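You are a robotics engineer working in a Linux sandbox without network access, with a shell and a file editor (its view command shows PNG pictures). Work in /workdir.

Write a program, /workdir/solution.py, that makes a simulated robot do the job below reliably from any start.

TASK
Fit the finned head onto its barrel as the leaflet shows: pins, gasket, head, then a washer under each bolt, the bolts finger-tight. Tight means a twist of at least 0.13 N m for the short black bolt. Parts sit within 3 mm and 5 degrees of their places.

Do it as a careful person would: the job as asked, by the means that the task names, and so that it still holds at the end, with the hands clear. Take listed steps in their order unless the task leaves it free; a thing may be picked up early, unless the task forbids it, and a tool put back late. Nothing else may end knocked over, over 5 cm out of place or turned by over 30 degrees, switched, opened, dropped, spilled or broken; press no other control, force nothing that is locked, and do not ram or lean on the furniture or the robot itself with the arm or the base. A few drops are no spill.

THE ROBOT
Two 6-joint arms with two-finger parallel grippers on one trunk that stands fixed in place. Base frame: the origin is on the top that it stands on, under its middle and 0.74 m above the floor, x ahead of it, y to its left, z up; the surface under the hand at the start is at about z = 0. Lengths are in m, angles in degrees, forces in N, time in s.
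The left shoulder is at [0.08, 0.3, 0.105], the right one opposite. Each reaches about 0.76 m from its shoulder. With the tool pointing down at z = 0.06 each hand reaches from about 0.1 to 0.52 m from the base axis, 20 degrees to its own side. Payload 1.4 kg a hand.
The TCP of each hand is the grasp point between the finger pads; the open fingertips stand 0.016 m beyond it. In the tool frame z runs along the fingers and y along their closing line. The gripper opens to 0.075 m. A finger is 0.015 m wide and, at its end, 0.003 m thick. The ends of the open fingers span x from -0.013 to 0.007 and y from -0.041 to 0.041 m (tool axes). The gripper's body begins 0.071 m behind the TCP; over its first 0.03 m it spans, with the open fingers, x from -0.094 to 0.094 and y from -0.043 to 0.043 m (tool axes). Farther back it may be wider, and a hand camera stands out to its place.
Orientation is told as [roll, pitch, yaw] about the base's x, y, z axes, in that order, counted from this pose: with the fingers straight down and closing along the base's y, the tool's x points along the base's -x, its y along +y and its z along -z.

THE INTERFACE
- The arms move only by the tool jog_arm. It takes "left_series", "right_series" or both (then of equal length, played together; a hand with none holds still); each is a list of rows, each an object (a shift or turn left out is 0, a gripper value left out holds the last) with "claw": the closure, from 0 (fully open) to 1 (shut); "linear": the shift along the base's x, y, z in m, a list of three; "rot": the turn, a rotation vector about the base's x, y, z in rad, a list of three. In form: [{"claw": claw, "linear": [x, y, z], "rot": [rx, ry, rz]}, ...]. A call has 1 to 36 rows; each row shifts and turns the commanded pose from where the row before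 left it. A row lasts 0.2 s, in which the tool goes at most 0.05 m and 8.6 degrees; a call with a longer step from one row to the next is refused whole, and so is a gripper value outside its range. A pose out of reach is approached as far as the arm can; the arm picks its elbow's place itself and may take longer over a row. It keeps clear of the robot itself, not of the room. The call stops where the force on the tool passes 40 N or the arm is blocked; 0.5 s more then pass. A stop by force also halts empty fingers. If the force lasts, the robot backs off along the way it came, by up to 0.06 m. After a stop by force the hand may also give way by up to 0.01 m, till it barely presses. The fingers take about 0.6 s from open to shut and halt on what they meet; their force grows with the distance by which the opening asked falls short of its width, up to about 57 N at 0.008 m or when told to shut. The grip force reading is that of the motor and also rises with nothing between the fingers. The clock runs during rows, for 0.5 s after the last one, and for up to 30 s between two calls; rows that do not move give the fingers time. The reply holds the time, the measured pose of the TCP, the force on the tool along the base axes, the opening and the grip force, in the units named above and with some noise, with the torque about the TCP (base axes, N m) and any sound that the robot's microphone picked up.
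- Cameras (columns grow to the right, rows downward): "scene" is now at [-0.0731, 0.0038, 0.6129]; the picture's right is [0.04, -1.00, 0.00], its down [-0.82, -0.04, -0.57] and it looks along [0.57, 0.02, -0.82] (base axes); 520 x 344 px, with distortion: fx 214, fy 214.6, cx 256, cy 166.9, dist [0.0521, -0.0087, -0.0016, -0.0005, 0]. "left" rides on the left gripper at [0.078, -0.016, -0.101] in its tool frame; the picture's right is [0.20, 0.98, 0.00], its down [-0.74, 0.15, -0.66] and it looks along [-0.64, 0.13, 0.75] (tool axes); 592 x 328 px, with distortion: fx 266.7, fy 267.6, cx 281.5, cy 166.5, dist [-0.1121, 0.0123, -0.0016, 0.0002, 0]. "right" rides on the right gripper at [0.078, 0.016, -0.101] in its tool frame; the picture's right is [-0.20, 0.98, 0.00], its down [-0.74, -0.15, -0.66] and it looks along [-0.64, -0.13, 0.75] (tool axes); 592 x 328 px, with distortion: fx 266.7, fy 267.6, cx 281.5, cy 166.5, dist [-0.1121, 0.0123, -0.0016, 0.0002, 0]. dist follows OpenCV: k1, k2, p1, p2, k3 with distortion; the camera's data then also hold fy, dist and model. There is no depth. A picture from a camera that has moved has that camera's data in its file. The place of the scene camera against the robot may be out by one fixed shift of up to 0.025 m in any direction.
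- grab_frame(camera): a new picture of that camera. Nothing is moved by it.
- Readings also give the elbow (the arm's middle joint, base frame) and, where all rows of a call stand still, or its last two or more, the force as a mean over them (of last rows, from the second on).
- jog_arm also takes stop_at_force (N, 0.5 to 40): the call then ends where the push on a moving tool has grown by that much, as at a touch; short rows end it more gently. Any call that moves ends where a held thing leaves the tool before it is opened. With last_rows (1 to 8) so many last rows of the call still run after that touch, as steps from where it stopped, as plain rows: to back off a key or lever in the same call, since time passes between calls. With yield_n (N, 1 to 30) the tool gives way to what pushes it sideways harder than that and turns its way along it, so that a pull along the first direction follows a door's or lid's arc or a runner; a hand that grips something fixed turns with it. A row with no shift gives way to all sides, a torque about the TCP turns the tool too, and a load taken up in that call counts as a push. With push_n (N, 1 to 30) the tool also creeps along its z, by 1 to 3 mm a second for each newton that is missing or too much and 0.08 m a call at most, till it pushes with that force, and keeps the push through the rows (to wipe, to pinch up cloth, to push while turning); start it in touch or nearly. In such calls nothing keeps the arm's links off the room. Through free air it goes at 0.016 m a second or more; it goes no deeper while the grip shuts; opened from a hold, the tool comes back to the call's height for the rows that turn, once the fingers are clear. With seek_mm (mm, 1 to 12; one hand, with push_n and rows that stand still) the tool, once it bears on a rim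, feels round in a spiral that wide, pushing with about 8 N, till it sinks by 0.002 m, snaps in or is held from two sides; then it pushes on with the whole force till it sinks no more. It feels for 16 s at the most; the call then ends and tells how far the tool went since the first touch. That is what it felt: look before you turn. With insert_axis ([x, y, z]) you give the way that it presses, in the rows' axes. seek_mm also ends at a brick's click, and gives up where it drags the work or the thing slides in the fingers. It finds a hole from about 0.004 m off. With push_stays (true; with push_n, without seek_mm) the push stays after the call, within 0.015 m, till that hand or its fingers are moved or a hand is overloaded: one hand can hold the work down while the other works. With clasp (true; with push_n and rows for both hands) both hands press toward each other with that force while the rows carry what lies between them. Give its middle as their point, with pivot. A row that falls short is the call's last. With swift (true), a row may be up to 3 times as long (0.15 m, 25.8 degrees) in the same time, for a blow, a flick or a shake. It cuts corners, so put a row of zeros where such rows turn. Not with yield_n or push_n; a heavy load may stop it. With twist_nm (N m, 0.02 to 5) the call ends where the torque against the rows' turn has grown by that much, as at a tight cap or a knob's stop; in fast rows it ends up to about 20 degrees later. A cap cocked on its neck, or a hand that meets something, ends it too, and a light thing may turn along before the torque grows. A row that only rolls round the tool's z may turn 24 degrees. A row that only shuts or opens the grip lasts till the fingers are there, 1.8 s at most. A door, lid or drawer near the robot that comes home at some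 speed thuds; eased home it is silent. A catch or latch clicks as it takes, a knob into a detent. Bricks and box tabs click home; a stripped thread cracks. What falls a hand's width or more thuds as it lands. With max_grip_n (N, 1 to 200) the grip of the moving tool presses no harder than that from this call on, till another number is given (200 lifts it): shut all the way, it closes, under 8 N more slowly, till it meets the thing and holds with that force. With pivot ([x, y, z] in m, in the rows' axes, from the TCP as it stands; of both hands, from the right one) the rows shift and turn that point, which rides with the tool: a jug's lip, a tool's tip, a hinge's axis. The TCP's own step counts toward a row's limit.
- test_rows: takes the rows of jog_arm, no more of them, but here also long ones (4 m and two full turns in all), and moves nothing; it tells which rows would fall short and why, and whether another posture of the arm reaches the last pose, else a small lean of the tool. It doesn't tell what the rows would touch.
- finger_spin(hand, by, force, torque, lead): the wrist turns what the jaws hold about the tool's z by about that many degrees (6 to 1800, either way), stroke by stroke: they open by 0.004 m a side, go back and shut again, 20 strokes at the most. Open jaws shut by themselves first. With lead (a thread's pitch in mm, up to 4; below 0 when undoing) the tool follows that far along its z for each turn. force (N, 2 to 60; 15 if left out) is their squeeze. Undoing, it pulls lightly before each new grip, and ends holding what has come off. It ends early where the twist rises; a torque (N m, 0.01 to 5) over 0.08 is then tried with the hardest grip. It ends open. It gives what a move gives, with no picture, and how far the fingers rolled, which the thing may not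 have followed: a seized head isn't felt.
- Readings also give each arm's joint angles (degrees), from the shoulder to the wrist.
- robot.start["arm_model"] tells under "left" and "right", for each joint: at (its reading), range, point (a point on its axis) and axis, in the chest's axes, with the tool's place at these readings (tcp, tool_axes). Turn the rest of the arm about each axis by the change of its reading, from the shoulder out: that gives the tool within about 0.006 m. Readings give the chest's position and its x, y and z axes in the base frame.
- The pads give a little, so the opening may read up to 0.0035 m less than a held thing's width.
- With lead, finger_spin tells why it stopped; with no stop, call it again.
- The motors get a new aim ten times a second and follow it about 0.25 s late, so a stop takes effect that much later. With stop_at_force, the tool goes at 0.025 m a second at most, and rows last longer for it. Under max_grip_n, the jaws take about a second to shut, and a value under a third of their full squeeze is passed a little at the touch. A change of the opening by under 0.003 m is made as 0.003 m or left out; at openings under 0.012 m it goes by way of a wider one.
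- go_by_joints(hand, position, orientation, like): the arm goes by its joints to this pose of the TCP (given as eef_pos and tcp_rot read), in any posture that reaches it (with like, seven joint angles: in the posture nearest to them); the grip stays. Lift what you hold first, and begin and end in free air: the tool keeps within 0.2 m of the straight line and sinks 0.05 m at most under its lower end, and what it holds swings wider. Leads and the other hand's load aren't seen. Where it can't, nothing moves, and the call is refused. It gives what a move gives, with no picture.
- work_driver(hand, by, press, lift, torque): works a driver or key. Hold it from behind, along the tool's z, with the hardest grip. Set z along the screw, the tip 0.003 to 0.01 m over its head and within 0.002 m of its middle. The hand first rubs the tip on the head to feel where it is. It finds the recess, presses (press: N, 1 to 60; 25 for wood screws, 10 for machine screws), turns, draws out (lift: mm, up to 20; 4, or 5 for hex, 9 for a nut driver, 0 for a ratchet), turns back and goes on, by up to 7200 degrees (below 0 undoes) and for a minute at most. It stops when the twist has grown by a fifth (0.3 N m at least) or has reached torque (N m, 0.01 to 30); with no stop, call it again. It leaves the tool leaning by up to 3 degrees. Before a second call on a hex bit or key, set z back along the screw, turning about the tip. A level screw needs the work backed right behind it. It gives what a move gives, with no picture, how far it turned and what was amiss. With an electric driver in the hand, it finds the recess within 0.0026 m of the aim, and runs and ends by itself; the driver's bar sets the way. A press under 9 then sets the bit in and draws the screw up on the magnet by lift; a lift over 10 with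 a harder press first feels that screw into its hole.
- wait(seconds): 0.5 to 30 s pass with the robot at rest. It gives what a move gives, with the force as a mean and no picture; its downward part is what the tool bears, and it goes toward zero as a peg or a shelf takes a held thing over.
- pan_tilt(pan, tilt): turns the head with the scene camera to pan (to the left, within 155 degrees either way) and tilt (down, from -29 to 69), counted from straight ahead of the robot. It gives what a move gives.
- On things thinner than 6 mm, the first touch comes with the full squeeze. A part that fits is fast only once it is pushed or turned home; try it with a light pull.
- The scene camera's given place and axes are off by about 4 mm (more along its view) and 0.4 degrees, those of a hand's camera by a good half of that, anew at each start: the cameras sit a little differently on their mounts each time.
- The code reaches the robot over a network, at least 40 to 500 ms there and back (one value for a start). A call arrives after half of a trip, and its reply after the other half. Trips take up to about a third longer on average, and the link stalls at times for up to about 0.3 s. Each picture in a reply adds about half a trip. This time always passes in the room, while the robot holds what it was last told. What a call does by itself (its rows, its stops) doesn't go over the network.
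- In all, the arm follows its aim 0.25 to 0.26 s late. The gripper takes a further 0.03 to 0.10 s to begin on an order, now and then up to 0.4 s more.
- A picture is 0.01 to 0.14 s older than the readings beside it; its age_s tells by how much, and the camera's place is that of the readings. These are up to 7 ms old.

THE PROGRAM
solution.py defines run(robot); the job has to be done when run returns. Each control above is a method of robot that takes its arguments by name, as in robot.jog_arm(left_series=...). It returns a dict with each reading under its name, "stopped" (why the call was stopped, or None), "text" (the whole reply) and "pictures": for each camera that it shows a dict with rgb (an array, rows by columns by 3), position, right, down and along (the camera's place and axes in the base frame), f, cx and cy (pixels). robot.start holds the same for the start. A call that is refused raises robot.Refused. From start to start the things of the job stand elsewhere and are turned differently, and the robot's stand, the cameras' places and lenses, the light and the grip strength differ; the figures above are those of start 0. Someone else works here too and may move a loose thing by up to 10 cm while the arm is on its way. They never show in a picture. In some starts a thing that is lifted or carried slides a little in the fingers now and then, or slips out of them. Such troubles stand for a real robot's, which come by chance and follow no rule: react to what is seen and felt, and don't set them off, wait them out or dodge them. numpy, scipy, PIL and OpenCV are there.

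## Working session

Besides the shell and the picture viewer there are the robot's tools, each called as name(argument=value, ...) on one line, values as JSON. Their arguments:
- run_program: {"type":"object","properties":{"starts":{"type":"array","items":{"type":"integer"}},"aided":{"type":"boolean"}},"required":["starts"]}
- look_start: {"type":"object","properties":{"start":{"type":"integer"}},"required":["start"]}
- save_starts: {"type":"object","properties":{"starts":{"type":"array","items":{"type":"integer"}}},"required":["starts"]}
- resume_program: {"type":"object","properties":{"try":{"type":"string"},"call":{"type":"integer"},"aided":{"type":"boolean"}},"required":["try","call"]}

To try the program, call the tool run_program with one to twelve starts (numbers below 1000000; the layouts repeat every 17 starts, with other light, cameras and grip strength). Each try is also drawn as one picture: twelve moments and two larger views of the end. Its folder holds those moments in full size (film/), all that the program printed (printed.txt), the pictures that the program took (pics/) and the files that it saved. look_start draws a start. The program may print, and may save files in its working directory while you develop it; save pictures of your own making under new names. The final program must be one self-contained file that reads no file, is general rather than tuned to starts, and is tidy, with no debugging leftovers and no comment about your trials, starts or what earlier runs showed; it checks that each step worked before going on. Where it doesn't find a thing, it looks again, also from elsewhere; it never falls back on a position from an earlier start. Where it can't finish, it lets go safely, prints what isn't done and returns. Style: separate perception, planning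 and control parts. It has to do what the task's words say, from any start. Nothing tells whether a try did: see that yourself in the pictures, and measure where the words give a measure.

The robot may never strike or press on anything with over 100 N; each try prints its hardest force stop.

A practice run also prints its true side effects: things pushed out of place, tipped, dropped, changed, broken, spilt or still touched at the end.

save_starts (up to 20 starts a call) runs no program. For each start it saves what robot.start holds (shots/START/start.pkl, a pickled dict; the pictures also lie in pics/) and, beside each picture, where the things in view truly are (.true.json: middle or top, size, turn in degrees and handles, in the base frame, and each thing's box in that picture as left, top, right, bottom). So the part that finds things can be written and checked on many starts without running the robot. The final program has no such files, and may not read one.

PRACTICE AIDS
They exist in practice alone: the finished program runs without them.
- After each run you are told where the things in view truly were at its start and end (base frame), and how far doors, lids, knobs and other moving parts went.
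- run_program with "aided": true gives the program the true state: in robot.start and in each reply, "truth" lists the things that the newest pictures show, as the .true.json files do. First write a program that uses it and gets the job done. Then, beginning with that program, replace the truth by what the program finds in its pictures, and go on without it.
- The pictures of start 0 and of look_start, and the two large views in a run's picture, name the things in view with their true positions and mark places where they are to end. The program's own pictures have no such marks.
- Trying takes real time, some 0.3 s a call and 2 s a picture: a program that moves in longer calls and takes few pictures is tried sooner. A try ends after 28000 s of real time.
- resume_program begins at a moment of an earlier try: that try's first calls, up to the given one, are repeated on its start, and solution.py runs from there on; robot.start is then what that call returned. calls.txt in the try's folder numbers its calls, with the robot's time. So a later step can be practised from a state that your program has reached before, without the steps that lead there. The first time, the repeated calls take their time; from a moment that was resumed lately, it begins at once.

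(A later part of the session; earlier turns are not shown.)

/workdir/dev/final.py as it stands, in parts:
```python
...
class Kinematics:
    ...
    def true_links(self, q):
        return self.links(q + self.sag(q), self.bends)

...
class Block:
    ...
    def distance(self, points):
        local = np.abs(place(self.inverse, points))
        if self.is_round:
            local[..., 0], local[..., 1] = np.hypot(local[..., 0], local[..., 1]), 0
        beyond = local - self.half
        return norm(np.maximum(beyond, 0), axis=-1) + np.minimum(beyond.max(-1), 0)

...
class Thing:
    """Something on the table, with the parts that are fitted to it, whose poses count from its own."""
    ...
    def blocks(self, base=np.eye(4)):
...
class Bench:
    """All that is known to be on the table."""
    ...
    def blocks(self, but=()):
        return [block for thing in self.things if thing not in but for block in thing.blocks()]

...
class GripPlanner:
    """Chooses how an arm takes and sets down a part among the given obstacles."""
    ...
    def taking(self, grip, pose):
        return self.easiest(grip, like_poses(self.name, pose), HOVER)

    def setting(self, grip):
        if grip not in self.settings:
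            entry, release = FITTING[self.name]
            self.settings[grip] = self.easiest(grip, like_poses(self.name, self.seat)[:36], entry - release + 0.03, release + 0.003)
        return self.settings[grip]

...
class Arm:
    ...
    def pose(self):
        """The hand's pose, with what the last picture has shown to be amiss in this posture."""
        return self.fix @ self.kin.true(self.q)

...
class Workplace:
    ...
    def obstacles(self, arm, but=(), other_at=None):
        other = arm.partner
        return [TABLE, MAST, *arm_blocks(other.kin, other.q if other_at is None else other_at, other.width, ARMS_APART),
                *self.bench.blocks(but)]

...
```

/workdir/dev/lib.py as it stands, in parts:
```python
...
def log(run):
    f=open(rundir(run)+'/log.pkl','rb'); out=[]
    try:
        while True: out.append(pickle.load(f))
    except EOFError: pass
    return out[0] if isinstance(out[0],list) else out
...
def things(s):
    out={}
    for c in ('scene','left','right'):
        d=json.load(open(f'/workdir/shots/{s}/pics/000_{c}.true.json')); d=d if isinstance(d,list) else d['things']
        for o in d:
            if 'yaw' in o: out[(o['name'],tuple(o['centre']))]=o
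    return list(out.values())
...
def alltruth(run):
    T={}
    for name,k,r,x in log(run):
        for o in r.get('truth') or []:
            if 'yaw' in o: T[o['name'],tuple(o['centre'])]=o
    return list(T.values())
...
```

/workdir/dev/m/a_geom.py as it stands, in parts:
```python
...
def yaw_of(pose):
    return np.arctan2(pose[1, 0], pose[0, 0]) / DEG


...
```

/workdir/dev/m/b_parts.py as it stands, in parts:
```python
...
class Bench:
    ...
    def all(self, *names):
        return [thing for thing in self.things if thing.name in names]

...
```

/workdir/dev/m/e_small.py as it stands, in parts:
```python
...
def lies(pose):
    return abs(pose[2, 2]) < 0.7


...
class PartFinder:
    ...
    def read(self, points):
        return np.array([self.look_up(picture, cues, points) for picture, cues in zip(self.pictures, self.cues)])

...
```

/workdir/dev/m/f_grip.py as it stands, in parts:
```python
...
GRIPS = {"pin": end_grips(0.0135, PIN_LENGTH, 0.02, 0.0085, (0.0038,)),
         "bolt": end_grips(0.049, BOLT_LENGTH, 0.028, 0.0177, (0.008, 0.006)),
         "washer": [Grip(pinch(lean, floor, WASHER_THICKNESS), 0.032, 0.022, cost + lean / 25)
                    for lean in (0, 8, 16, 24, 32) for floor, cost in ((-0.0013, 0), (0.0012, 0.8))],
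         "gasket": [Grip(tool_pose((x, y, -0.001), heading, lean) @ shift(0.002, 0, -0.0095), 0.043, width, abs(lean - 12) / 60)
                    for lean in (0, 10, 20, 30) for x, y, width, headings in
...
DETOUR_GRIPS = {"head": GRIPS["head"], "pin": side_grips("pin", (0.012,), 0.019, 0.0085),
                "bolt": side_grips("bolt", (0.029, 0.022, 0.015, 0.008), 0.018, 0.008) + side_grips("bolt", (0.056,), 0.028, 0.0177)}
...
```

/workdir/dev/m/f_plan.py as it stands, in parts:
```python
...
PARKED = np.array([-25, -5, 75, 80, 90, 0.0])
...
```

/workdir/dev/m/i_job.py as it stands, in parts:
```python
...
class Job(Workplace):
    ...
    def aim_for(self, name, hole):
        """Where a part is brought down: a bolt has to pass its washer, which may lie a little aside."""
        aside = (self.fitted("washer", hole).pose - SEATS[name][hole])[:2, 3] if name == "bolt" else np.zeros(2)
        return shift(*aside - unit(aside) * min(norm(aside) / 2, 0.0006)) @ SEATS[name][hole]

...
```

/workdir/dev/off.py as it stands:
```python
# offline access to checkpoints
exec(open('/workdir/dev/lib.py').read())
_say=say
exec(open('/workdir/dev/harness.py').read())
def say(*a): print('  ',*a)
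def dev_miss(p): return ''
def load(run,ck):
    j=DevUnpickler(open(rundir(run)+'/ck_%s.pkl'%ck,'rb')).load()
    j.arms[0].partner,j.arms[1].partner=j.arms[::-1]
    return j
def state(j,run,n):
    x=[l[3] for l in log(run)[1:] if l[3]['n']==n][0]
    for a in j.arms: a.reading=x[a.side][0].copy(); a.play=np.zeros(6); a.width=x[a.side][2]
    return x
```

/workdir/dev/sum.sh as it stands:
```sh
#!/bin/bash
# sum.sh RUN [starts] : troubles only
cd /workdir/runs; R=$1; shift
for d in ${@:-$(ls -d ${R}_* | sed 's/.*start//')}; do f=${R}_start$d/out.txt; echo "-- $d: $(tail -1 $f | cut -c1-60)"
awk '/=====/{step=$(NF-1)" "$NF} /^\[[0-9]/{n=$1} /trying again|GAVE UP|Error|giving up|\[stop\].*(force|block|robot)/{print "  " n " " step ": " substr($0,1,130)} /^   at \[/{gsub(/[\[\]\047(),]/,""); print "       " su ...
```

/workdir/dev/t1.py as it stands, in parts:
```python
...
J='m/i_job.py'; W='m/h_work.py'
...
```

run_program(starts=[51,45,48,49,50,37,60,55,57,58,61,52], aided=true)

```text
start 51: the program ran to its end; ended at 1404 s after 629 calls; force stops 0; side effects: none; picture: runs/045_start51/film.png
truly, at the start (base frame, m): finned cylinder barrel middle [0.321, 0.064, 0.045], turned -163.0 degrees; locating pin middle [0.311, 0.442, 0.012], turned -25.0 degrees; locating pin middle [0.44, 0.215, 0.02], turned 163.0 degrees; copper head gasket middle [0.379, 0.336, 0.023], turned -89.0 degrees; finned cylinder head middle [0.279, -0.151, 0.036], turned 166.0 degrees; thick washer middle [0.313, -0.247, 0.018], turned -90.0 degrees; thick washer middle [0.313, -0.297, 0.018], turned -90.0 degrees; thick washer middle [0.373, -0.247, 0.018], turned -90.0 degrees; thick washer middle [0.373, -0.297, 0.018], turned -90.0 degrees; short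 black bolt middle [0.443, -0.116, 0.037], turned -90.0 degrees; short black bolt middle [0.443, -0.166, 0.037], turned -90.0 degrees; short black bolt middle [0.425, -0.31, 0.016], turned 56.0 degrees; short black bolt middle [0.54, -0.212, 0.008], turned 44.0 degrees; gasket board middle [0.378, 0.301, 0.011], turned -89.0 degrees; bolt board middle [0.368, -0.191, 0.019], turned -90.0 degrees; leaflet middle [0.609, 0.106, 0.133], turned -89.0 degrees
truly, at the end (base frame, m): finned cylinder barrel middle [0.321, 0.064, 0.045], turned -163.0 degrees; copper head gasket middle [0.318, 0.075, 0.091], turned -163.0 degrees; finned cylinder head middle [0.321, 0.065, 0.12], turned -163.0 degrees; thick washer middle [0.274, 0.085, 0.126], turned -46.0 degrees; thick washer middle [0.347, 0.109, 0.126], turned -74.0 degrees; thick washer middle [0.295, 0.02, 0.126], turned -44.0 degrees; thick washer middle [0.367, 0.043, 0.126], turned -43.0 degrees; short black bolt middle [0.295, 0.021, 0.111], turned 88.0 degrees; short black bolt middle [0.367, 0.043, 0.111], turned 90.0 degrees; short black bolt middle [0.347, 0.108, 0.111], turned 58.0 degrees; short black bolt middle [0.275, 0.086, 0.111], turned -52.0 degrees; gasket board middle [0.378, 0.301, 0.011], turned -89.0 degrees; white wiping cloth middle [0.304, -0.623, 0.018], its own corners [[0.345, -0.707, 0.001], [0.268, -0.67, 0.001], [0.257, -0.623, 0.001], [0.34, -0.493, 0.001]], 30% lying open; bolt board middle [0.368, -0.191, 0.019], turned -90.0 degrees; orange wiping cloth middle [0.065, -0.596, 0.015], its own corners [[0.021, -0.717, 0.01], [0.059, -0.639, 0.001], [0.13, -0.493, 0.001], [0.16, -0.615, 0.001]], 32% lying open

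start 45: the program ran to its end; ended at 1141 s after 523 calls; force stops 0; side effects: hj head is still touched; hj bolt0 is still touched; picture: runs/045_start45/film.png
truly, at the start (base frame, m): finned cylinder barrel middle [0.293, 0.021, 0.045], turned 158.0 degrees; locating pin middle [0.274, 0.367, 0.012], turned 4.0 degrees; locating pin middle [0.381, 0.377, 0.012], turned -3.0 degrees; copper head gasket middle [0.309, 0.279, 0.023], turned -89.0 degrees; finned cylinder head middle [0.232, -0.185, 0.036], turned -114.0 degrees; thick washer middle [0.263, -0.297, 0.018], turned -90.0 degrees; thick washer middle [0.263, -0.347, 0.018], turned -90.0 degrees; thick washer middle [0.323, -0.297, 0.018], turned -90.0 degrees; thick washer middle [0.323, -0.347, 0.018], turned -90.0 degrees; short black bolt middle [0.393, -0.166, 0.037], turned -90.0 degrees; short black bolt middle [0.314, -0.401, 0.008], turned -4.0 degrees; short black bolt middle [0.337, -0.205, 0.016], turned 7.0 degrees; short black bolt middle [0.395, -0.349, 0.016], turned -169.0 degrees; bolt board middle [0.318, -0.241, 0.019], turned -90.0 degrees; gasket board middle [0.308, 0.244, 0.011], turned -89.0 degrees; leaflet middle [0.551, -0.054, 0.133], turned -93.0 degrees
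truly, at the end (base frame, m): finned cylinder barrel middle [0.293, 0.021, 0.045], turned 158.0 degrees; copper head gasket middle [0.298, 0.031, 0.091], turned 158.0 degrees; finned cylinder head middle [0.293, 0.021, 0.12], turned 159.0 degrees; thick washer middle [0.316, -0.024, 0.126], turned -143.0 degrees; thick washer middle [0.34, 0.037, 0.126], turned 1.0 degrees; thick washer middle [0.271, 0.064, 0.126], turned -32.0 degrees; thick washer middle [0.245, 0.004, 0.126], turned -110.0 degrees; short black bolt middle [0.245, 0.003, 0.118], turned 177.0 degrees; short black bolt middle [0.311, -0.183, 0.016], turned 10.0 degrees; short black bolt middle [0.316, -0.025, 0.118], turned 150.0 degrees; bolt board middle [0.319, -0.242, 0.019], turned -90.0 degrees; leaflet middle [0.551, -0.054, 0.133], turned -93.0 degrees; gasket board middle [0.308, 0.244, 0.011], turned -90.0 degrees

start 48: the program ran to its end; ended at 590 s after 262 calls; force stops 0; side effects: none; picture: runs/045_start48/film.png
truly, at the start (base frame, m): finned cylinder barrel middle [0.406, 0.087, 0.045], turned -91.0 degrees; locating pin middle [0.337, 0.283, 0.02], turned -155.0 degrees; locating pin middle [0.307, 0.246, 0.02], turned -25.0 degrees; copper head gasket middle [0.348, 0.37, 0.023], turned -78.0 degrees; finned cylinder head middle [0.35, -0.154, 0.036], turned 164.0 degrees; thick washer middle [0.313, -0.247, 0.018], turned -90.0 degrees; thick washer middle [0.313, -0.297, 0.018], turned -90.0 degrees; thick washer middle [0.373, -0.247, 0.018], turned -90.0 degrees; thick washer middle [0.373, -0.297, 0.018], turned -90.0 degrees; short black bolt middle [0.443, -0.116, 0.037], turned -90.0 degrees; short black bolt middle [0.452,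 -0.079, 0.016], turned 144.0 degrees; short black bolt middle [0.443, -0.216, 0.037], turned -90.0 degrees; short black bolt middle [0.457, -0.326, 0.013], turned -47.0 degrees; gasket board middle [0.354, 0.335, 0.011], turned -78.0 degrees; bolt board middle [0.368, -0.191, 0.019], turned -90.0 degrees; leaflet middle [0.624, 0.081, 0.133], turned -90.0 degrees
truly, at the end (base frame, m): finned cylinder barrel middle [0.406, 0.087, 0.045], turned -91.0 degrees; copper head gasket middle [0.395, 0.088, 0.091], turned -91.0 degrees; finned cylinder head middle [0.406, 0.087, 0.12], turned -91.0 degrees; thick washer middle [0.44, 0.048, 0.126], turned -11.0 degrees; thick washer middle [0.313, -0.297, 0.018], turned -90.0 degrees; thick washer middle [0.373, -0.247, 0.018], turned -90.0 degrees; thick washer middle [0.373, -0.297, 0.018], turned -90.0 degrees; short black bolt middle [0.443, -0.116, 0.037], turned -90.0 degrees; short black bolt middle [0.453, -0.078, 0.016], turned 95.0 degrees; short black bolt middle [0.443, -0.216, 0.037], turned -90.0 degrees; short black bolt middle [0.457, -0.326, 0.013], turned -48.0 degrees; bolt board middle [0.368, -0.191, 0.019], turned -90.0 degrees; gasket board middle [0.354, 0.335, 0.011], turned -78.0 degrees; white wiping cloth middle [0.304, -0.623, 0.018], its own corners [[0.345, -0.707, 0.001], [0.268, -0.67, 0.001], [0.257, -0.623, 0.001], [0.34, -0.493, 0.001]], 30% lying open; orange wiping cloth middle [0.065, -0.596, 0.015], its own corners [[0.021, -0.717, 0.01], [0.059, -0.639, 0.001], [0.13, -0.493, 0.001], [0.16, -0.615, 0.001]], 32% lying open

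start 49: the program ran to its end; ended at 1380 s after 684 calls; force stops 0; side effects: none; picture: runs/045_start49/film.png
truly, at the start (base frame, m): finned cylinder barrel middle [0.333, -0.034, 0.045], turned -74.0 degrees; locating pin middle [0.249, 0.13, 0.02], turned -28.0 degrees; copper head gasket middle [0.305, 0.237, 0.023], turned -87.0 degrees; finned cylinder head middle [0.231, -0.237, 0.036], turned -54.0 degrees; thick washer middle [0.263, -0.347, 0.018], turned -90.0 degrees; thick washer middle [0.323, -0.347, 0.018], turned -90.0 degrees; thick washer middle [0.323, -0.397, 0.018], turned -90.0 degrees; short black bolt middle [0.393, -0.216, 0.037], turned -90.0 degrees; short black bolt middle [0.347, -0.213, 0.016], turned -99.0 degrees; short black bolt middle [0.341, -0.294, 0.016], turned -176.0 degrees; short black bolt middle [0.328, -0.249, 0.016], turned 104.0 degrees; bolt board middle [0.318, -0.291, 0.019], turned -90.0 degrees; gasket board middle [0.306, 0.202, 0.011], turned -87.0 degrees; leaflet middle [0.568, -0.066, 0.133], turned -92.0 degrees
truly, at the end (base frame, m): finned cylinder barrel middle [0.333, -0.034, 0.045], turned -74.0 degrees; copper head gasket middle [0.323, -0.036, 0.091], turned -74.0 degrees; finned cylinder head middle [0.333, -0.033, 0.12], turned -75.0 degrees; thick washer middle [0.376, -0.062, 0.126], turned -119.0 degrees; thick washer middle [0.311, -0.079, 0.126], turned -28.0 degrees; thick washer middle [0.356, 0.011, 0.126], turned -4.0 degrees; thick washer middle [0.29, -0.006, 0.126], turned -17.0 degrees; short black bolt middle [0.376, -0.061, 0.111], turned 96.0 degrees; short black bolt middle [0.311, -0.08, 0.111], turned -8.0 degrees; short black bolt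 middle [0.356, 0.012, 0.111], turned 11.0 degrees; short black bolt middle [0.29, -0.006, 0.111], turned 8.0 degrees; bolt board middle [0.318, -0.291, 0.019], turned -90.0 degrees; gasket board middle [0.306, 0.202, 0.011], turned -87.0 degrees; white wiping cloth middle [0.254, -0.723, 0.018], its own corners [[0.295, -0.807, 0.001], [0.218, -0.77, 0.001], [0.207, -0.723, 0.001], [0.29, -0.593, 0.001]], 30% lying open

start 50: the program ran to its end; ended at 1359 s after 536 calls; force stops 0; side effects: none; picture: runs/045_start50/film.png
truly, at the start (base frame, m): finned cylinder barrel middle [0.325, 0.096, 0.045], turned 88.0 degrees; locating pin middle [0.373, 0.444, 0.012], turned -118.0 degrees; copper head gasket middle [0.369, 0.339, 0.023], turned -90.0 degrees; finned cylinder head middle [0.293, -0.094, 0.036], turned -38.0 degrees; thick washer middle [0.311, -0.239, 0.018], turned -93.0 degrees; thick washer middle [0.308, -0.289, 0.018], turned -93.0 degrees; thick washer middle [0.371, -0.242, 0.018], turned -93.0 degrees; thick washer middle [0.368, -0.292, 0.018], turned -93.0 degrees; short black bolt middle [0.447, -0.115, 0.037], turned -93.0 degrees; short black bolt middle [0.345, -0.344, 0.008], turned -104.0 degrees; short black bolt middle [0.442, -0.215, 0.037], turned -93.0 degrees; short black bolt middle [0.427, -0.307, 0.016], turned -34.0 degrees; gasket board middle [0.368, 0.304, 0.011], turned -90.0 degrees; bolt board middle [0.369, -0.186, 0.019], turned -93.0 degrees; leaflet middle [0.613, 0.057, 0.133], turned -92.0 degrees; white wiping cloth middle [0.304, -0.623, 0.018], its own corners [[0.345, -0.707, 0.001], [0.268, -0.67, 0.001], [0.257, -0.623, 0.001], [0.34, -0.493, 0.001]], 30% lying open
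truly, at the end (base frame, m): finned cylinder barrel middle [0.325, 0.096, 0.045], turned 88.0 degrees; copper head gasket middle [0.335, 0.095, 0.091], turned 88.0 degrees; finned cylinder head middle [0.325, 0.095, 0.12], turned 88.0 degrees; thick washer middle [0.357, 0.056, 0.126], turned -59.0 degrees; thick washer middle [0.308, -0.289, 0.018], turned -93.0 degrees; thick washer middle [0.293, 0.134, 0.126], turned -44.0 degrees; thick washer middle [0.29, 0.06, 0.126], turned -34.0 degrees; short black bolt middle [0.447, -0.115, 0.037], turned -93.0 degrees; short black bolt middle [0.345, -0.344, 0.008], turned -104.0 degrees; short black bolt middle [0.442, -0.215, 0.037], turned -93.0 degrees; short black bolt middle [0.427, -0.307, 0.016], turned -33.0 degrees; gasket board middle [0.368, 0.304, 0.011], turned -90.0 degrees; white wiping cloth middle [0.304, -0.623, 0.018], its own corners [[0.345, -0.707, 0.001], [0.268, -0.67, 0.001], [0.257, -0.623, 0.001], [0.34, -0.493, 0.001]], 30% lying open; bolt board middle [0.369, -0.186, 0.019], turned -93.0 degrees; orange wiping cloth middle [0.065, -0.596, 0.015], its own corners [[0.021, -0.717, 0.01], [0.059, -0.639, 0.001], [0.13, -0.493, 0.001], [0.16, -0.615, 0.001]], 32% lying open

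start 37: the program ran to its end; ended at 2249 s after 920 calls; force stops 0; side effects: none; picture: runs/045_start37/film.png
truly, at the start (base frame, m): finned cylinder barrel middle [0.218, 0.115, 0.045], turned 164.0 degrees; locating pin middle [0.334, 0.435, 0.02], turned -13.0 degrees; locating pin middle [0.349, 0.483, 0.012], turned 41.0 degrees; copper head gasket middle [0.255, 0.375, 0.023], turned -83.0 degrees; finned cylinder head middle [0.216, -0.082, 0.036], turned -2.0 degrees; thick washer middle [0.213, -0.197, 0.018], turned -90.0 degrees; thick washer middle [0.213, -0.247, 0.018], turned -90.0 degrees; thick washer middle [0.273, -0.197, 0.018], turned -90.0 degrees; thick washer middle [0.273, -0.247, 0.018], turned -90.0 degrees; short black bolt middle [0.363, -0.039, 0.016], turned 115.0 degrees; short black bolt middle [0.306, -0.189, 0.02], turned 65.0 degrees; short black bolt middle [0.303, -0.096, 0.016], turned 50.0 degrees; short black bolt middle [0.343, -0.261, 0.016], turned 153.0 degrees; gasket board middle [0.258, 0.34, 0.011], turned -83.0 degrees; bolt board middle [0.268, -0.141, 0.019], turned -90.0 degrees; leaflet middle [0.511, 0.01, 0.133], turned -88.0 degrees
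truly, at the end (base frame, m): finned cylinder barrel middle [0.218, 0.115, 0.045], turned 164.0 degrees; copper head gasket middle [0.221, 0.126, 0.091], turned 164.0 degrees; finned cylinder head middle [0.217, 0.114, 0.12], turned 164.0 degrees; thick washer middle [0.264, 0.137, 0.126], turned -80.0 degrees; thick washer middle [0.191, 0.157, 0.126], turned 31.0 degrees; thick washer middle [0.245, 0.071, 0.126], turned -16.0 degrees; thick washer middle [0.172, 0.092, 0.126], turned -16.0 degrees; short black bolt middle [0.264, 0.137, 0.111], turned 14.0 degrees; short black bolt middle [0.245, 0.072, 0.111], turned -102.0 degrees; short black bolt middle [0.172, 0.092, 0.111], turned 102.0 degrees; short black bolt middle [0.191, 0.158, 0.111], turned -44.0 degrees; gasket board middle [0.258, 0.34, 0.011], turned -83.0 degrees; white wiping cloth middle [0.204, -0.573, 0.018], its own corners [[0.245, -0.657, 0.001], [0.168, -0.62, 0.001], [0.157, -0.573, 0.001], [0.24, -0.443, 0.001]], 30% lying open; bolt board middle [0.268, -0.141, 0.019], turned -90.0 degrees

start 60: the program ran to its end; ended at 1730 s after 726 calls; force stops 0; side effects: none; picture: runs/045_start60/film.png
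truly, at the start (base frame, m): finned cylinder barrel middle [0.289, 0.075, 0.045], turned 112.0 degrees; locating pin middle [0.347, 0.345, 0.02], turned 155.0 degrees; copper head gasket middle [0.26, 0.382, 0.023], turned -89.0 degrees; finned cylinder head middle [0.248, -0.136, 0.036], turned -90.0 degrees; thick washer middle [0.213, -0.247, 0.018], turned -90.0 degrees; thick washer middle [0.213, -0.297, 0.018], turned -90.0 degrees; thick washer middle [0.273, -0.247, 0.018], turned -90.0 degrees; thick washer middle [0.273, -0.297, 0.018], turned -90.0 degrees; short black bolt middle [0.343, -0.116, 0.037], turned -90.0 degrees; short black bolt middle [0.34, -0.34, 0.008], turned -117.0 degrees; short black bolt middle [0.343, -0.216, 0.037], turned -90.0 degrees; short black bolt middle [0.322, -0.297, 0.016], turned -141.0 degrees; gasket board middle [0.259, 0.347, 0.011], turned -89.0 degrees; bolt board middle [0.268, -0.191, 0.019], turned -90.0 degrees; leaflet middle [0.511, 0.012, 0.133], turned -87.0 degrees
truly, at the end (base frame, m): finned cylinder barrel middle [0.289, 0.075, 0.045], turned 112.0 degrees; copper head gasket middle [0.3, 0.08, 0.091], turned 112.0 degrees; finned cylinder head middle [0.289, 0.076, 0.12], turned 112.0 degrees; thick washer middle [0.335, 0.052, 0.126], turned 15.0 degrees; thick washer middle [0.306, 0.124, 0.126], turned 26.0 degrees; thick washer middle [0.243, 0.097, 0.126], turned -8.0 degrees; short black bolt middle [0.272, 0.027, 0.111], turned 85.0 degrees; short black bolt middle [0.306, 0.123, 0.111], turned 66.0 degrees; short black bolt middle [0.243, 0.098, 0.111], turned 123.0 degrees; short black bolt middle [0.335, 0.053, 0.111], turned -5.0 degrees; gasket board middle [0.259, 0.347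, 0.011], turned -89.0 degrees; white wiping cloth middle [0.204, -0.623, 0.018], its own corners [[0.245, -0.707, 0.001], [0.168, -0.67, 0.001], [0.157, -0.623, 0.001], [0.24, -0.493, 0.001]], 30% lying open; bolt board middle [0.268, -0.191, 0.019], turned -90.0 degrees

start 55: the program ran to its end; ended at 1407 s after 584 calls; force stops 0; side effects: none; picture: runs/045_start55/film.png
truly, at the start (base frame, m): finned cylinder barrel middle [0.34, 0.033, 0.045], turned -178.0 degrees; locating pin middle [0.385, 0.194, 0.013], turned -76.0 degrees; locating pin middle [0.391, 0.311, 0.02], turned -80.0 degrees; copper head gasket middle [0.296, 0.286, 0.023], turned -76.0 degrees; finned cylinder head middle [0.264, -0.157, 0.036], turned 32.0 degrees; thick washer middle [0.26, -0.277, 0.018], turned -91.0 degrees; thick washer middle [0.259, -0.327, 0.018], turned -91.0 degrees; thick washer middle [0.32, -0.278, 0.018], turned -91.0 degrees; thick washer middle [0.319, -0.328, 0.018], turned -91.0 degrees; short black bolt middle [0.392, -0.148, 0.037], turned -91.0 degrees; short black bolt middle [0.365, -0.323, 0.016], turned 105.0 degrees; short black bolt middle [0.286, -0.388, 0.008], turned -32.0 degrees; short black bolt middle [0.363, -0.241, 0.016], turned 80.0 degrees; bolt board middle [0.316, -0.222, 0.019], turned -91.0 degrees; gasket board middle [0.304, 0.252, 0.011], turned -76.0 degrees; leaflet middle [0.569, -0.024, 0.133], turned -94.0 degrees
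truly, at the end (base frame, m): finned cylinder barrel middle [0.34, 0.033, 0.045], turned -178.0 degrees; copper head gasket middle [0.34, 0.044, 0.091], turned -178.0 degrees; finned cylinder head middle [0.34, 0.033, 0.12], turned -178.0 degrees; thick washer middle [0.301, 0.066, 0.126], turned -71.0 degrees; thick washer middle [0.377, 0.067, 0.126], turned -80.0 degrees; thick washer middle [0.379, 0.0, 0.126], turned -60.0 degrees; thick washer middle [0.303, -0.003, 0.126], turned -39.0 degrees; short black bolt middle [0.303, -0.003, 0.111], turned 86.0 degrees; short black bolt middle [0.377, 0.068, 0.111], turned 15.0 degrees; short black bolt middle [0.379, 0.0, 0.111], turned 1.0 degrees; short black bolt middle [0.301, 0.065, 0.111], turned -41.0 degrees; gasket board middle [0.304, 0.252, 0.011], turned -76.0 degrees; bolt board middle [0.316, -0.222, 0.019], turned -91.0 degrees; white wiping cloth middle [0.254, -0.673, 0.018], its own corners [[0.295, -0.757, 0.001], [0.218, -0.72, 0.001], [0.207, -0.673, 0.001], [0.29, -0.543, 0.001]], 30% lying open

start 57: the program ran to its end; ended at 2214 s after 897 calls; force stops 0; side effects: none; picture: runs/045_start57/film.png
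truly, at the start (base frame, m): finned cylinder barrel middle [0.358, 0.019, 0.045], turned -90.0 degrees; locating pin middle [0.31, 0.172, 0.02], turned 119.0 degrees; locating pin middle [0.378, 0.196, 0.02], turned 69.0 degrees; copper head gasket middle [0.367, 0.279, 0.023], turned -81.0 degrees; finned cylinder head middle [0.277, -0.178, 0.036], turned 123.0 degrees; thick washer middle [0.313, -0.297, 0.018], turned -90.0 degrees; thick washer middle [0.313, -0.347, 0.018], turned -90.0 degrees; thick washer middle [0.373, -0.297, 0.018], turned -90.0 degrees; thick washer middle [0.373, -0.347, 0.018], turned -90.0 degrees; short black bolt middle [0.443, -0.166, 0.037], turned -90.0 degrees; short black bolt middle [0.443, -0.216, 0.037], turned -90.0 degrees; short black bolt middle [0.431, -0.366, 0.016], turned -52.0 degrees; short black bolt middle [0.419, -0.3, 0.016], turned 3.0 degrees; gasket board middle [0.371, 0.244, 0.011], turned -81.0 degrees; bolt board middle [0.368, -0.241, 0.019], turned -90.0 degrees; leaflet middle [0.625, -0.025, 0.133], turned -91.0 degrees
truly, at the end (base frame, m): finned cylinder barrel middle [0.358, 0.019, 0.045], turned -90.0 degrees; copper head gasket middle [0.347, 0.019, 0.091], turned -90.0 degrees; finned cylinder head middle [0.359, 0.02, 0.12], turned -90.0 degrees; thick washer middle [0.392, -0.019, 0.126], turned -42.0 degrees; thick washer middle [0.325, -0.018, 0.126], turned -31.0 degrees; thick washer middle [0.324, 0.056, 0.126], turned -41.0 degrees; thick washer middle [0.392, 0.056, 0.126], turned -31.0 degrees; short black bolt middle [0.392, 0.057, 0.118], turned -50.0 degrees; short black bolt middle [0.392, -0.019, 0.118], turned -48.0 degrees; short black bolt middle [0.324, 0.057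, 0.118], turned -138.0 degrees; short black bolt middle [0.419, -0.3, 0.016], turned 3.0 degrees; gasket board middle [0.371, 0.244, 0.011], turned -81.0 degrees; bolt board middle [0.368, -0.241, 0.019], turned -90.0 degrees; white wiping cloth middle [0.304, -0.673, 0.018], its own corners [[0.345, -0.757, 0.001], [0.268, -0.72, 0.001], [0.257, -0.673, 0.001], [0.34, -0.543, 0.001]], 30% lying open; orange wiping cloth middle [0.065, -0.646, 0.015], its own corners [[0.021, -0.767, 0.01], [0.059, -0.689, 0.001], [0.13, -0.543, 0.001], [0.16, -0.665, 0.001]], 32% lying open

start 58: the program ran to its end; ended at 1502 s after 628 calls; force stops 0; side effects: none; picture: runs/045_start58/film.png
truly, at the start (base frame, m): finned cylinder barrel middle [0.277, 0.073, 0.045], turned 18.0 degrees; locating pin middle [0.328, 0.415, 0.012], turned -12.0 degrees; copper head gasket middle [0.269, 0.339, 0.023], turned -90.0 degrees; finned cylinder head middle [0.187, -0.126, 0.036], turned 117.0 degrees; thick washer middle [0.213, -0.247, 0.018], turned -90.0 degrees; thick washer middle [0.213, -0.297, 0.018], turned -90.0 degrees; thick washer middle [0.273, -0.247, 0.018], turned -90.0 degrees; thick washer middle [0.273, -0.297, 0.018], turned -90.0 degrees; short black bolt middle [0.308, -0.094, 0.016], turned 76.0 degrees; short black bolt middle [0.404, -0.102, 0.008], turned 161.0 degrees; short black bolt middle [0.343, -0.216, 0.037], turned -90.0 degrees; short black bolt middle [0.264, -0.346, 0.008], turned -44.0 degrees; gasket board middle [0.268, 0.304, 0.011], turned -90.0 degrees; bolt board middle [0.268, -0.191, 0.019], turned -90.0 degrees; leaflet middle [0.521, 0.027, 0.133], turned -87.0 degrees; white wiping cloth middle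 [0.204, -0.623, 0.018], its own corners [[0.245, -0.707, 0.001], [0.168, -0.67, 0.001], [0.157, -0.623, 0.001], [0.24, -0.493, 0.001]], 30% lying open
truly, at the end (base frame, m): finned cylinder barrel middle [0.277, 0.073, 0.045], turned 18.0 degrees; copper head gasket middle [0.28, 0.063, 0.091], turned 18.0 degrees; finned cylinder head middle [0.277, 0.074, 0.12], turned 18.0 degrees; thick washer middle [0.324, 0.053, 0.126], turned 11.0 degrees; thick washer middle [0.302, 0.117, 0.126], turned 4.0 degrees; thick washer middle [0.23, 0.094, 0.126], turned -5.0 degrees; short black bolt middle [0.251, 0.029, 0.111], turned -18.0 degrees; short black bolt middle [0.324, 0.053, 0.111], turned -11.0 degrees; short black bolt middle [0.302, 0.117, 0.111], turned 120.0 degrees; short black bolt middle [0.23, 0.094, 0.111], turned 7.0 degrees; gasket board middle [0.268, 0.304, 0.011], turned -90.0 degrees; bolt board middle [0.268, -0.191, 0.019], turned -90.0 degrees; white wiping cloth middle [0.204, -0.623, 0.018], its own corners [[0.245, -0.707, 0.001], [0.168, -0.67, 0.001], [0.157, -0.623, 0.001], [0.24, -0.493, 0.001]], 30% lying open

start 61: the program ran to its end; ended at 1281 s after 570 calls; force stops 0; side effects: none; picture: runs/045_start61/film.png
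truly, at the start (base frame, m): finned cylinder barrel middle [0.308, 0.069, 0.045], turned -90.0 degrees; locating pin middle [0.269, 0.257, 0.02], turned 30.0 degrees; locating pin middle [0.253, 0.279, 0.02], turned -128.0 degrees; copper head gasket middle [0.317, 0.382, 0.023], turned -80.0 degrees; finned cylinder head middle [0.231, -0.118, 0.036], turned -66.0 degrees; thick washer middle [0.263, -0.244, 0.018], turned -88.0 degrees; thick washer middle [0.264, -0.294, 0.018], turned -88.0 degrees; thick washer middle [0.322, -0.242, 0.018], turned -88.0 degrees; thick washer middle [0.324, -0.292, 0.018], turned -88.0 degrees; short black bolt middle [0.387, -0.32, 0.013], turned -144.0 degrees; short black bolt middle [0.39, -0.159, 0.037], turned -88.0 degrees; short black bolt middle [0.33, -0.141, 0.016], turned 160.0 degrees; short black bolt middle [0.28, -0.347, 0.008], turned -68.0 degrees; gasket board middle [0.322, 0.348, 0.011], turned -80.0 degrees; bolt board middle [0.316, -0.187, 0.019], turned -88.0 degrees; leaflet middle [0.542, -0.002, 0.133], turned -89.0 degrees
truly, at the end (base frame, m): finned cylinder barrel middle [0.308, 0.069, 0.045], turned -90.0 degrees; copper head gasket middle [0.297, 0.069, 0.091], turned -90.0 degrees; finned cylinder head middle [0.308, 0.069, 0.12], turned -90.0 degrees; thick washer middle [0.276, 0.032, 0.126], turned -27.0 degrees; thick washer middle [0.274, 0.106, 0.126], turned 17.0 degrees; thick washer middle [0.342, 0.107, 0.126], turned -40.0 degrees; thick washer middle [0.342, 0.031, 0.126], turned -32.0 degrees; short black bolt middle [0.274, 0.107, 0.118], turned 17.0 degrees; short black bolt middle [0.342, 0.031, 0.118], turned -59.0 degrees; short black bolt middle [0.342, 0.107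, 0.118], turned -150.0 degrees; short black bolt middle [0.185, 0.203, 0.008], turned 150.0 degrees; gasket board middle [0.322, 0.348, 0.011], turned -80.0 degrees; white wiping cloth middle [0.254, -0.622, 0.017], its own corners [[0.295, -0.707, 0.001], [0.218, -0.67, 0.001], [0.207, -0.623, 0.001], [0.304, -0.49, 0.003]], 31% lying open; bolt board middle [0.316, -0.187, 0.019], turned -88.0 degrees; leaflet middle [0.542, -0.002, 0.133], turned -89.0 degrees; orange wiping cloth middle [0.015, -0.596, 0.015], its own corners [[-0.029, -0.717, 0.01], [0.009, -0.639, 0.001], [0.08, -0.493, 0.001], [0.11, -0.615, 0.001]], 32% lying open

start 52: the program ran to its end; ended at 1416 s after 592 calls; force stops 0; side effects: none; picture: runs/045_start52/film.png
truly, at the start (base frame, m): finned cylinder barrel middle [0.326, -0.023, 0.045], turned 143.0 degrees; locating pin middle [0.404, 0.158, 0.02], turned -146.0 degrees; locating pin middle [0.451, 0.25, 0.02], turned 133.0 degrees; copper head gasket middle [0.36, 0.249, 0.023], turned -92.0 degrees; finned cylinder head middle [0.354, -0.233, 0.036], turned -90.0 degrees; thick washer middle [0.318, -0.344, 0.018], turned -90.0 degrees; thick washer middle [0.318, -0.394, 0.018], turned -90.0 degrees; thick washer middle [0.378, -0.344, 0.018], turned -90.0 degrees; thick washer middle [0.378, -0.394, 0.018], turned -90.0 degrees; short black bolt middle [0.449, -0.213, 0.037], turned -90.0 degrees; short black bolt middle [0.43, -0.455, 0.008], turned 112.0 degrees; short black bolt middle [0.448, -0.313, 0.037], turned -90.0 degrees; short black bolt middle [0.448, -0.363, 0.037], turned -90.0 degrees; bolt board middle [0.373, -0.288, 0.019], turned -90.0 degrees; gasket board middle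 [0.358, 0.215, 0.011], turned -92.0 degrees; leaflet middle [0.607, -0.017, 0.133], turned -92.0 degrees
truly, at the end (base frame, m): finned cylinder barrel middle [0.326, -0.023, 0.045], turned 143.0 degrees; copper head gasket middle [0.333, -0.014, 0.091], turned 143.0 degrees; finned cylinder head middle [0.326, -0.022, 0.12], turned 143.0 degrees; thick washer middle [0.377, -0.019, 0.126], turned -38.0 degrees; thick washer middle [0.335, -0.073, 0.126], turned -34.0 degrees; thick washer middle [0.274, -0.027, 0.126], turned -29.0 degrees; thick washer middle [0.316, 0.027, 0.126], turned -18.0 degrees; short black bolt middle [0.275, -0.027, 0.111], turned 111.0 degrees; short black bolt middle [0.316, 0.027, 0.111], turned 55.0 degrees; short black bolt middle [0.377, -0.019, 0.111], turned 105.0 degrees; short black bolt middle [0.335, -0.073, 0.111], turned 104.0 degrees; bolt board middle [0.373, -0.288, 0.019], turned -90.0 degrees; gasket board middle [0.358, 0.214, 0.011], turned -92.0 degrees; white wiping cloth middle [0.304, -0.723, 0.018], its own corners [[0.345, -0.807, 0.001], [0.268, -0.77, 0.001], [0.257, -0.723, 0.001], [0.34, -0.593, 0.001]], 30% lying open
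```

```bash
cd /workdir/dev; grep -H OFF ../runs/045*/out.txt | sed 's/.*start//;s/.out.txt:.*OFF//' | tr '\n' ';'; echo; sed -i 's/head -${N:-8}/grep -v "^       " | head -${N:-8}/' sum.sh; N=11 ./sum.sh 045 | cut -c1-120
```

```text
37 0.0022;45 0.0;48 0.0022;49 0.0;50 0.0;51 0.0;52 0.0;55 0.0;57 0.0;58 0.0022;60 0.0;61 0.0022;
-- 37: [920 2248s c155] end; real 3897 s
  [198 washer 1:  the washer isn't on its seat
  [272 washer 3:  the washer isn't on its seat
  [326 bolt 1:  the arm was stopped on its way
  [375 bolt 1:  the fingers didn't close on the bolt as planned
  [407 bolt 1:  the fingers didn't close on the bolt as planned
  [464 bolt 2:  the arm was stopped in a straight move
  [529 bolt 2:  the bolt isn't on its seat
  [578 bolt 2:  the arm was stopped on its way
-- 45: [523 1141s c72] end; real 2246 s
  [121 gasket 0:  the arm was stopped in a straight move
  [144 gasket 0:  the arm was stopped on its way
  [373 bolt 2:    [stop] 378 jog_arm stopped in row 11 (right hand): the arm was blocked (forearm on something outside);
  [373 bolt 2:  the arm was stopped in a straight move
  [385 bolt 2:    [stop] 394 jog_arm stopped in row 3 (right hand): the arm was blocked (forearm on something outside); 
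  [385 bolt 2:  the arm was stopped in a small move
  [402 bolt 2:    [stop] 407 jog_arm stopped in row 9 (right hand): the arm was blocked (forearm on something outside); 
  [402 bolt 2:  the arm was stopped in a straight move
  [424 bolt 2:  the fingers didn't close on the bolt as planned
  [451 bolt 2:    [stop] 460 jog_arm stopped in row 4 (right hand): the arm was blocked (forearm on something outside); 
  [451 bolt 2:  the arm was stopped in a small move
-- 48: [262 589s c85] end; real 771 s
  [189 washer 1:  no grip reaches the washer
  [198 washer 1:  no grip reaches the washer
  [206 washer 1:  no grip reaches the washer
  [214 washer 1:  no grip reaches the washer
  [222 washer 1:  no grip reaches the washer
  [230 washer 1:  no grip reaches the washer
  [238 washer 1:  no grip reaches the washer
  [246 washer 1:  no grip reaches the washer
  [254 washer 1:  no grip reaches the washer
  [262 washer 1:  no grip reaches the washer
  [262 washer 1: AssertionError: too many retries
-- 49: [684 1380s c67] end; real 2690 s
-- 50: [536 1359s c110] end; real 1675 s
  [236 washer 3:  no grip reaches the washer
  [244 washer 3:  no grip reaches the washer
  [252 washer 3:  no grip reaches the washer
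  [260 washer 3:  no grip reaches the washer
  [268 washer 3:  no grip reaches the washer
  [276 washer 3:  no grip reaches the washer
  [300 washer 3:  no grip reaches the washer
  [340 washer 3:  no grip reaches the washer
  [535 washer 3: [535 1354s c110] GAVE UP a washer is nowhere to be found
-- 51: [629 1403s c61] end; real 2518 s
  [569 spin 1:  the arm was stopped in a turn
-- 52: [592 1416s c53] end; real 2734 s
  [115 gasket 0:  the arm was stopped on its way
-- 55: [584 1406s c68] end; real 2699 s
  [88 pin 1:  a pin isn't where it was
-- 57: [897 2214s c237] end; real 3259 s
  [299 bolt 0:  the bolt doesn't go in
  [386 bolt 1:  a bolt isn't where it was
  [430 bolt 1:  the arm was stopped in a straight move
  [488 bolt 1:  the arm was stopped in a straight move
  [558 bolt 2:  a bolt isn't where it was
  [632 bolt 3:  no grip reaches the bolt
  [642 bolt 3:  no grip reaches the bolt
  [666 bolt 3:  no grip reaches the bolt
  [700 bolt 3:  a bolt isn't where it was
  [896 bolt 3: [896 2207s c237] GAVE UP a bolt is nowhere to be found
-- 58: [628 1502s c62] end; real 2835 s
  [217 washer 1:  the washer isn't on its seat
-- 60: [726 1730s c78] end; real 2932 s
-- 61: [570 1281s c112] end; real 2259 s
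  [210 washer 0:  the washer isn't on its seat
  [217 washer 0:  the fingers didn't close on the washer as planned
  [232 washer 0:  the fingers didn't close on the washer as planned
  [250 washer 0:  the fingers didn't close on the washer as planned
  [465 bolt 2:  the bolt isn't on its seat
  [497 bolt 2:  the fingers didn't close on the washer as planned
  [569 bolt 3:  no free way for the arm
  [570 bolt 3:  no free way for the arm
  [570 bolt 3:  no free way for the arm
  [570 bolt 3:  no free way for the arm
  [570 bolt 3: AssertionError: too many retries
```

```bash
cd /workdir/dev; cat > t2.py <<'E'
exec(open('off.py').read())
def say(*a): pass
for run,ck,n,k in (('045_start48','s5','washer',1),('045_start50','s7','washer',3),('045_start57','s11','bolt',3)):
    j=load(run,ck); goal=j.bench['barrel'].pose@j.aim_for(n,k); print(run,'goal',goal[:3,3])
    for part in j.bench.all(n):
        print(' part',part.middle,'L'*bool(lies(part.pose)))
        for a in j.arms:
            P=GripPlanner(a,n,goal,j.obstacles(a,[part],PARKED))
            print('  ',a.side,'take',np.array([P.taking(g,part.pose)[0] for g in GRIPS[n]]).round(1),'\n         put',np.array([P.setting(g)[0] for g in GRIPS[n]]).round(1))
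            if n=='bolt': print('      side',np.array([P.taking(g,part.pose)[0] for g in DETOUR_GRIPS[n]]).round(1))
        break
E
python3 t2.py
```

```text
045_start48 goal [0.44 0.13 0.12]
 part [ 0.31 -0.29  0.02] 
   left take [inf inf inf inf inf inf inf inf inf inf] 
         put [inf inf inf inf 0.4 0.  0.4 0.  0.4 0. ]
   right take [0.  0.  0.  0.  0.1 0.1 0.2 0.2 0.4 0.3] 
         put [inf inf inf inf inf inf inf inf inf inf]
045_start50 goal [0.37 0.13 0.12]
 part [ 0.32 -0.29  0.02] 
   left take [inf inf inf inf inf inf inf inf inf inf] 
         put [0.7 0.4 0.4 0.  0.4 0.  0.4 0.  0.5 0. ]
   right take [0.  0.  0.  0.  0.  0.  0.1 0.1 0.2 0.2] 
         put [inf inf inf inf inf inf inf inf inf inf]
045_start57 goal [ 0.31 -0.02  0.09]
 part [ 0.41 -0.3   0.02] L
   left take [inf inf inf inf inf inf inf inf inf inf inf inf inf inf] 
         put [inf inf 0.  0.  0.  0.  0.1 0.4 0.5 0.  0.  0.1 0.4 0.5]
      side [inf inf inf inf inf inf inf inf inf inf inf inf inf inf inf inf inf inf inf inf inf inf inf inf inf inf inf inf inf]
   right take [inf inf inf inf inf inf inf inf inf inf inf inf inf inf] 
         put [inf inf 0.  0.  0.  0.1 0.2 0.4 0.5 0.  0.1 0.2 0.4 0.5]
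      side [inf inf inf inf inf inf inf inf inf inf inf inf inf inf inf inf inf inf inf inf inf inf inf inf inf inf inf inf inf]
```

```bash
cd /workdir/runs; awk '/===== 10/,0' 045_start45/out.txt | grep -v "^   at\|measure\|view merit" | cut -c1-165 | head -40
```

```text
[351 718s c47] ===== 10 bolt 2
[351 718s c52] PLAN bolt right cost 2.4 detour at [ 307.4  -404.81    8.49] tilt -8 -> -7
[354 733s c53]    confirm 0.90 [ 1.06 -0.02 -0.6 ] {vs true [-1.5 -1.3 -0.3] tilt 83}
[356 736s c53]    confirm 1.01 [ 0.28 -0.19 -0.72] {vs true [-1.2 -1.4 -0.9] tilt 83}
[359 742s c53]    at grip [ 0.2   0.09 -0.54 -0.01  0.47  0.63] F [-0.2  1.1 -1. ]
[360 744s c53]    gripped 0.0084
[368 764s c53] PLAN bolt right cost 0.8  at [ 304.06 -185.12   16.17] tilt -38 -> 44
[371 774s c54]    confirm 0.94 [ 1.18 -0.15 -0.02] {vs true [-0.4 -0.2 -0.1] tilt 83}
[373 777s c54]    register 3 121 score 0.65 [-1.28 -0.08 -4.11  0.09  0.18  0.15]
[373 777s c54]    confirm 1.03 [0.21 0.01 0.19] {vs true [-0.2 -0.2 -0. ] tilt 83}
trying again, because the arm was stopped in a straight move
[381 793s c54] PLAN bolt right cost 0.9  at [ 305.76 -184.83   15.95] tilt -39 -> 44
[383 795s c54]    confirm 0.92 [-0.1  -0.17 -0.04] {vs true [-0.3 -0.4 -0.2] tilt 83}
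[385 798s c54]    register 3 122 score 0.50 [-1.86 -2.84 -0.95  0.32 -0.34 -0.24]
[385 798s c55]    confirm 0.81 [ 0.06 -0.05  0.02] {vs true [-0.2 -0.5  0.1] tilt 83}
trying again, because the arm was stopped in a small move
[398 822s c55] PLAN bolt right cost 0.9  at [ 305.68 -185.11   16.04] tilt -39 -> 44
[400 826s c55]    confirm 0.92 [-0.21  0.12 -0.02] {vs true [-0.4 -0.3  0.1] tilt 83}
[402 829s c56]    confirm 1.08 [0.03 0.02 0.06] {vs true [-0.4 -0.3  0.1] tilt 83}
trying again, because the arm was stopped in a straight move
[410 844s c56] PLAN bolt right cost 0.9  at [ 305.56 -184.91   16.03] tilt -39 -> 44
[412 846s c56]    confirm 0.94 [ 0.11 -0.16 -0.02] {vs true [-0.3 -0.5 -0.1] tilt 83}
[414 849s c56]    register 3 120 score 0.62 [-1.04 -0.37 -4.22  0.21  0.17 -0.14]
[414 849s c56]    confirm 1.05 [0.11 0.05 0.2 ] {vs true [-0.2 -0.4  0.1] tilt 83}
[423 866s c56]    at grip [-1.31 21.16  1.31  2.87 -1.11  1.83] F [-4.6 -0.5  3.7]
[424 868s c56]    gripped 0.0
trying again, because the fingers didn't close on the bolt as planned
[441 912s c61]    candidate bolt 0.93 [ 305.56 -185.56   17.41] L {vs true [-1.4  0.1  1.5] tilt 83}
[441 912s c61]    candidate bolt 0.87 [ 389.26 -352.78   15.84] L {vs true [-2.7 -0.1 -0.1] tilt 83}
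[446 935s c63]    inspect washer score 0.90 shown 1.00 [-1.81 -1.65 -0.05 -0.04 -0.03 -0.  ] {vs true [-0.8  0.6 -0. ] tilt 0}
[446 935s c63] PLAN bolt right cost 1.1  at [ 305.56 -185.56   17.41] tilt -30 -> 52
[449 949s c64]    confirm 0.94 [ 0.06  0.43 -0.12] {vs true [-1.3  0.7  0.5] tilt 83}
[451 952s c64]    confirm 1.07 [-0.01  0.08  0.01] {vs true [-1.3  0.8  0.2] tilt 83}
trying again, because the arm was stopped in a small move
[469 995s c66]    inspect washer score 0.91 shown 1.00 [-1.8  -1.66 -0.04 -0.07 -0.03  0.  ] {vs true [-0.8  0.6 -0. ] tilt 0}
[469 995s c66] PLAN bolt right cost 1.2  at [ 305.6  -184.84   16.16] tilt -32 -> 52
[472 1009s c66]    confirm 0.96 [ 0.12 -0.03 -0.01] {vs true [-1.2  0.8 -0.1] tilt 83}
[474 1012s c67]    confirm 1.06 [-0.02  0.02  0.14] {vs true [-1.3  0.8  0. ] tilt 83}
trying again, because the arm was stopped in a small move
[491 1056s c69]    inspect washer score 0.91 shown 1.00 [-1.82 -1.51  0.01  0.02  0.05 -0.  ] {vs true [-0.9  0.8  0. ] tilt 0}
```

```bash
cd /workdir/dev; cat > t2.py <<'E'
exec(open('off.py').read())
run='045_start45'; j=load(run,'s10'); L={l[3]['n']:l for l in log(run)[1:]}
for n in (378,394,407,460):
    r=L[n][2]; a=j.arms[1]; a.reading=None; a.read(r); print(n,r['stopped'][:120],a.reading,'F',r['right_wrist_force'])
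    fr=a.kin.true_links(a.q); J=[f[:3,3] for f in fr]; print('   joints',np.array(J[2:])*1e3)
    b=Bench(); x=L[n][3]
    for nm,P,F in x['things']:
        t=Thing(nm,P); t.fitted=[Thing(*f) for f in F]; b.things.append(t)
    for t in b.things:
        pts=np.vstack([np.linspace(J[2],J[3],15),np.linspace(J[3],J[4],5)]); d=np.min([k.distance(pts) for k in t.blocks()],0)
        if d.min()<.1: print('    ',t.name,'%.3f at %d'%(d.min(),d.argmin()),t.pose[:3,3],yaw_of(t.pose))
print([o for o in alltruth(run) if o['name']=='leaflet'][:1])
E
python3 t2.py; ls ../runs/045_start45/film | head -20
```

```text
378 stopped in row 11 (right hand): the arm was blocked (forearm on something outside); the commanded pose is now the measur [ 67.17   5.93 130.07  49.34 125.64 -70.45] F [0.4, -1.0, 0.3]
   joints [[  91.63 -257.66  363.8 ]
 [ 176.18  -64.38  225.53]
 [ 172.02  -76.79  152.4 ]
 [ 172.02  -76.79  152.4 ]
 [ 278.28 -162.73   48.73]]
     barrel 0.086 at 19 [0.29 0.02 0.09] 158.0822260064005
394 stopped in row 3 (right hand): the arm was blocked (forearm on something outside); the commanded pose is now the measure [ 68.62  12.03 124.39  46.26 125.97 -66.62] F [-1.2, 1.9, 0.1]
   joints [[ 100.82 -231.32  359.27]
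 [ 180.1   -37.04  219.28]
 [ 177.48  -46.5   145.63]
 [ 177.48  -46.5   145.63]
 [ 286.36 -127.66   40.83]]
     barrel 0.059 at 19 [0.29 0.02 0.09] 158.0822260064005
407 stopped in row 9 (right hand): the arm was blocked (forearm on something outside); the commanded pose is now the measure [ 67.36   4.34 128.03  51.44 125.92 -70.48] F [-0.4, -0.6, 1.1]
   joints [[  88.63 -264.32  364.47]
 [ 175.59  -63.01  239.82]
 [ 172.22  -73.67  166.37]
 [ 172.22  -73.67  166.37]
 [ 280.42 -156.79   62.4 ]]
     barrel 0.090 at 19 [0.29 0.02 0.09] 158.0822260064005
460 stopped in row 4 (right hand): the arm was blocked (forearm on something outside); the commanded pose is now the measure [ 63.32   4.23 129.67  48.97 119.3  -74.23] F [-0.1, -2.3, 1.5]
   joints [[  91.06 -266.01  364.56]
 [ 190.57  -74.26  234.35]
 [ 187.02  -83.52  160.72]
 [ 187.02  -83.52  160.72]
 [ 279.05 -166.19   41.88]]
     barrel 0.089 at 19 [0.29 0.02 0.09] 158.0822260064005
[{'name': 'leaflet', 'centre': [0.551, -0.054, 0.133], 'size': [0.42, 0.193, 0.265], 'yaw': -93.0, 'tilt': 0, 'foot_top_z': [0.0, 0.265]}]
00_0s.png
01_37s.png
02_84s.png
03_137s.png
04_201s.png
05_278s.png
06_388s.png
07_548s.png
08_718s.png
09_842s.png
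10_995s.png
11_1141s.png
```

```bash
cd /workdir/dev; rm -f ../v/a.png; python3 - <<'E'
import cv2,numpy as np
a=[cv2.imread('/workdir/runs/045_start45/film/'+f) for f in ('09_842s.png','11_1141s.png')]; print(a[0].shape)
cv2.imwrite('/workdir/v/a.png',np.hstack(a))
E
```

```text
(400, 640, 3)
```

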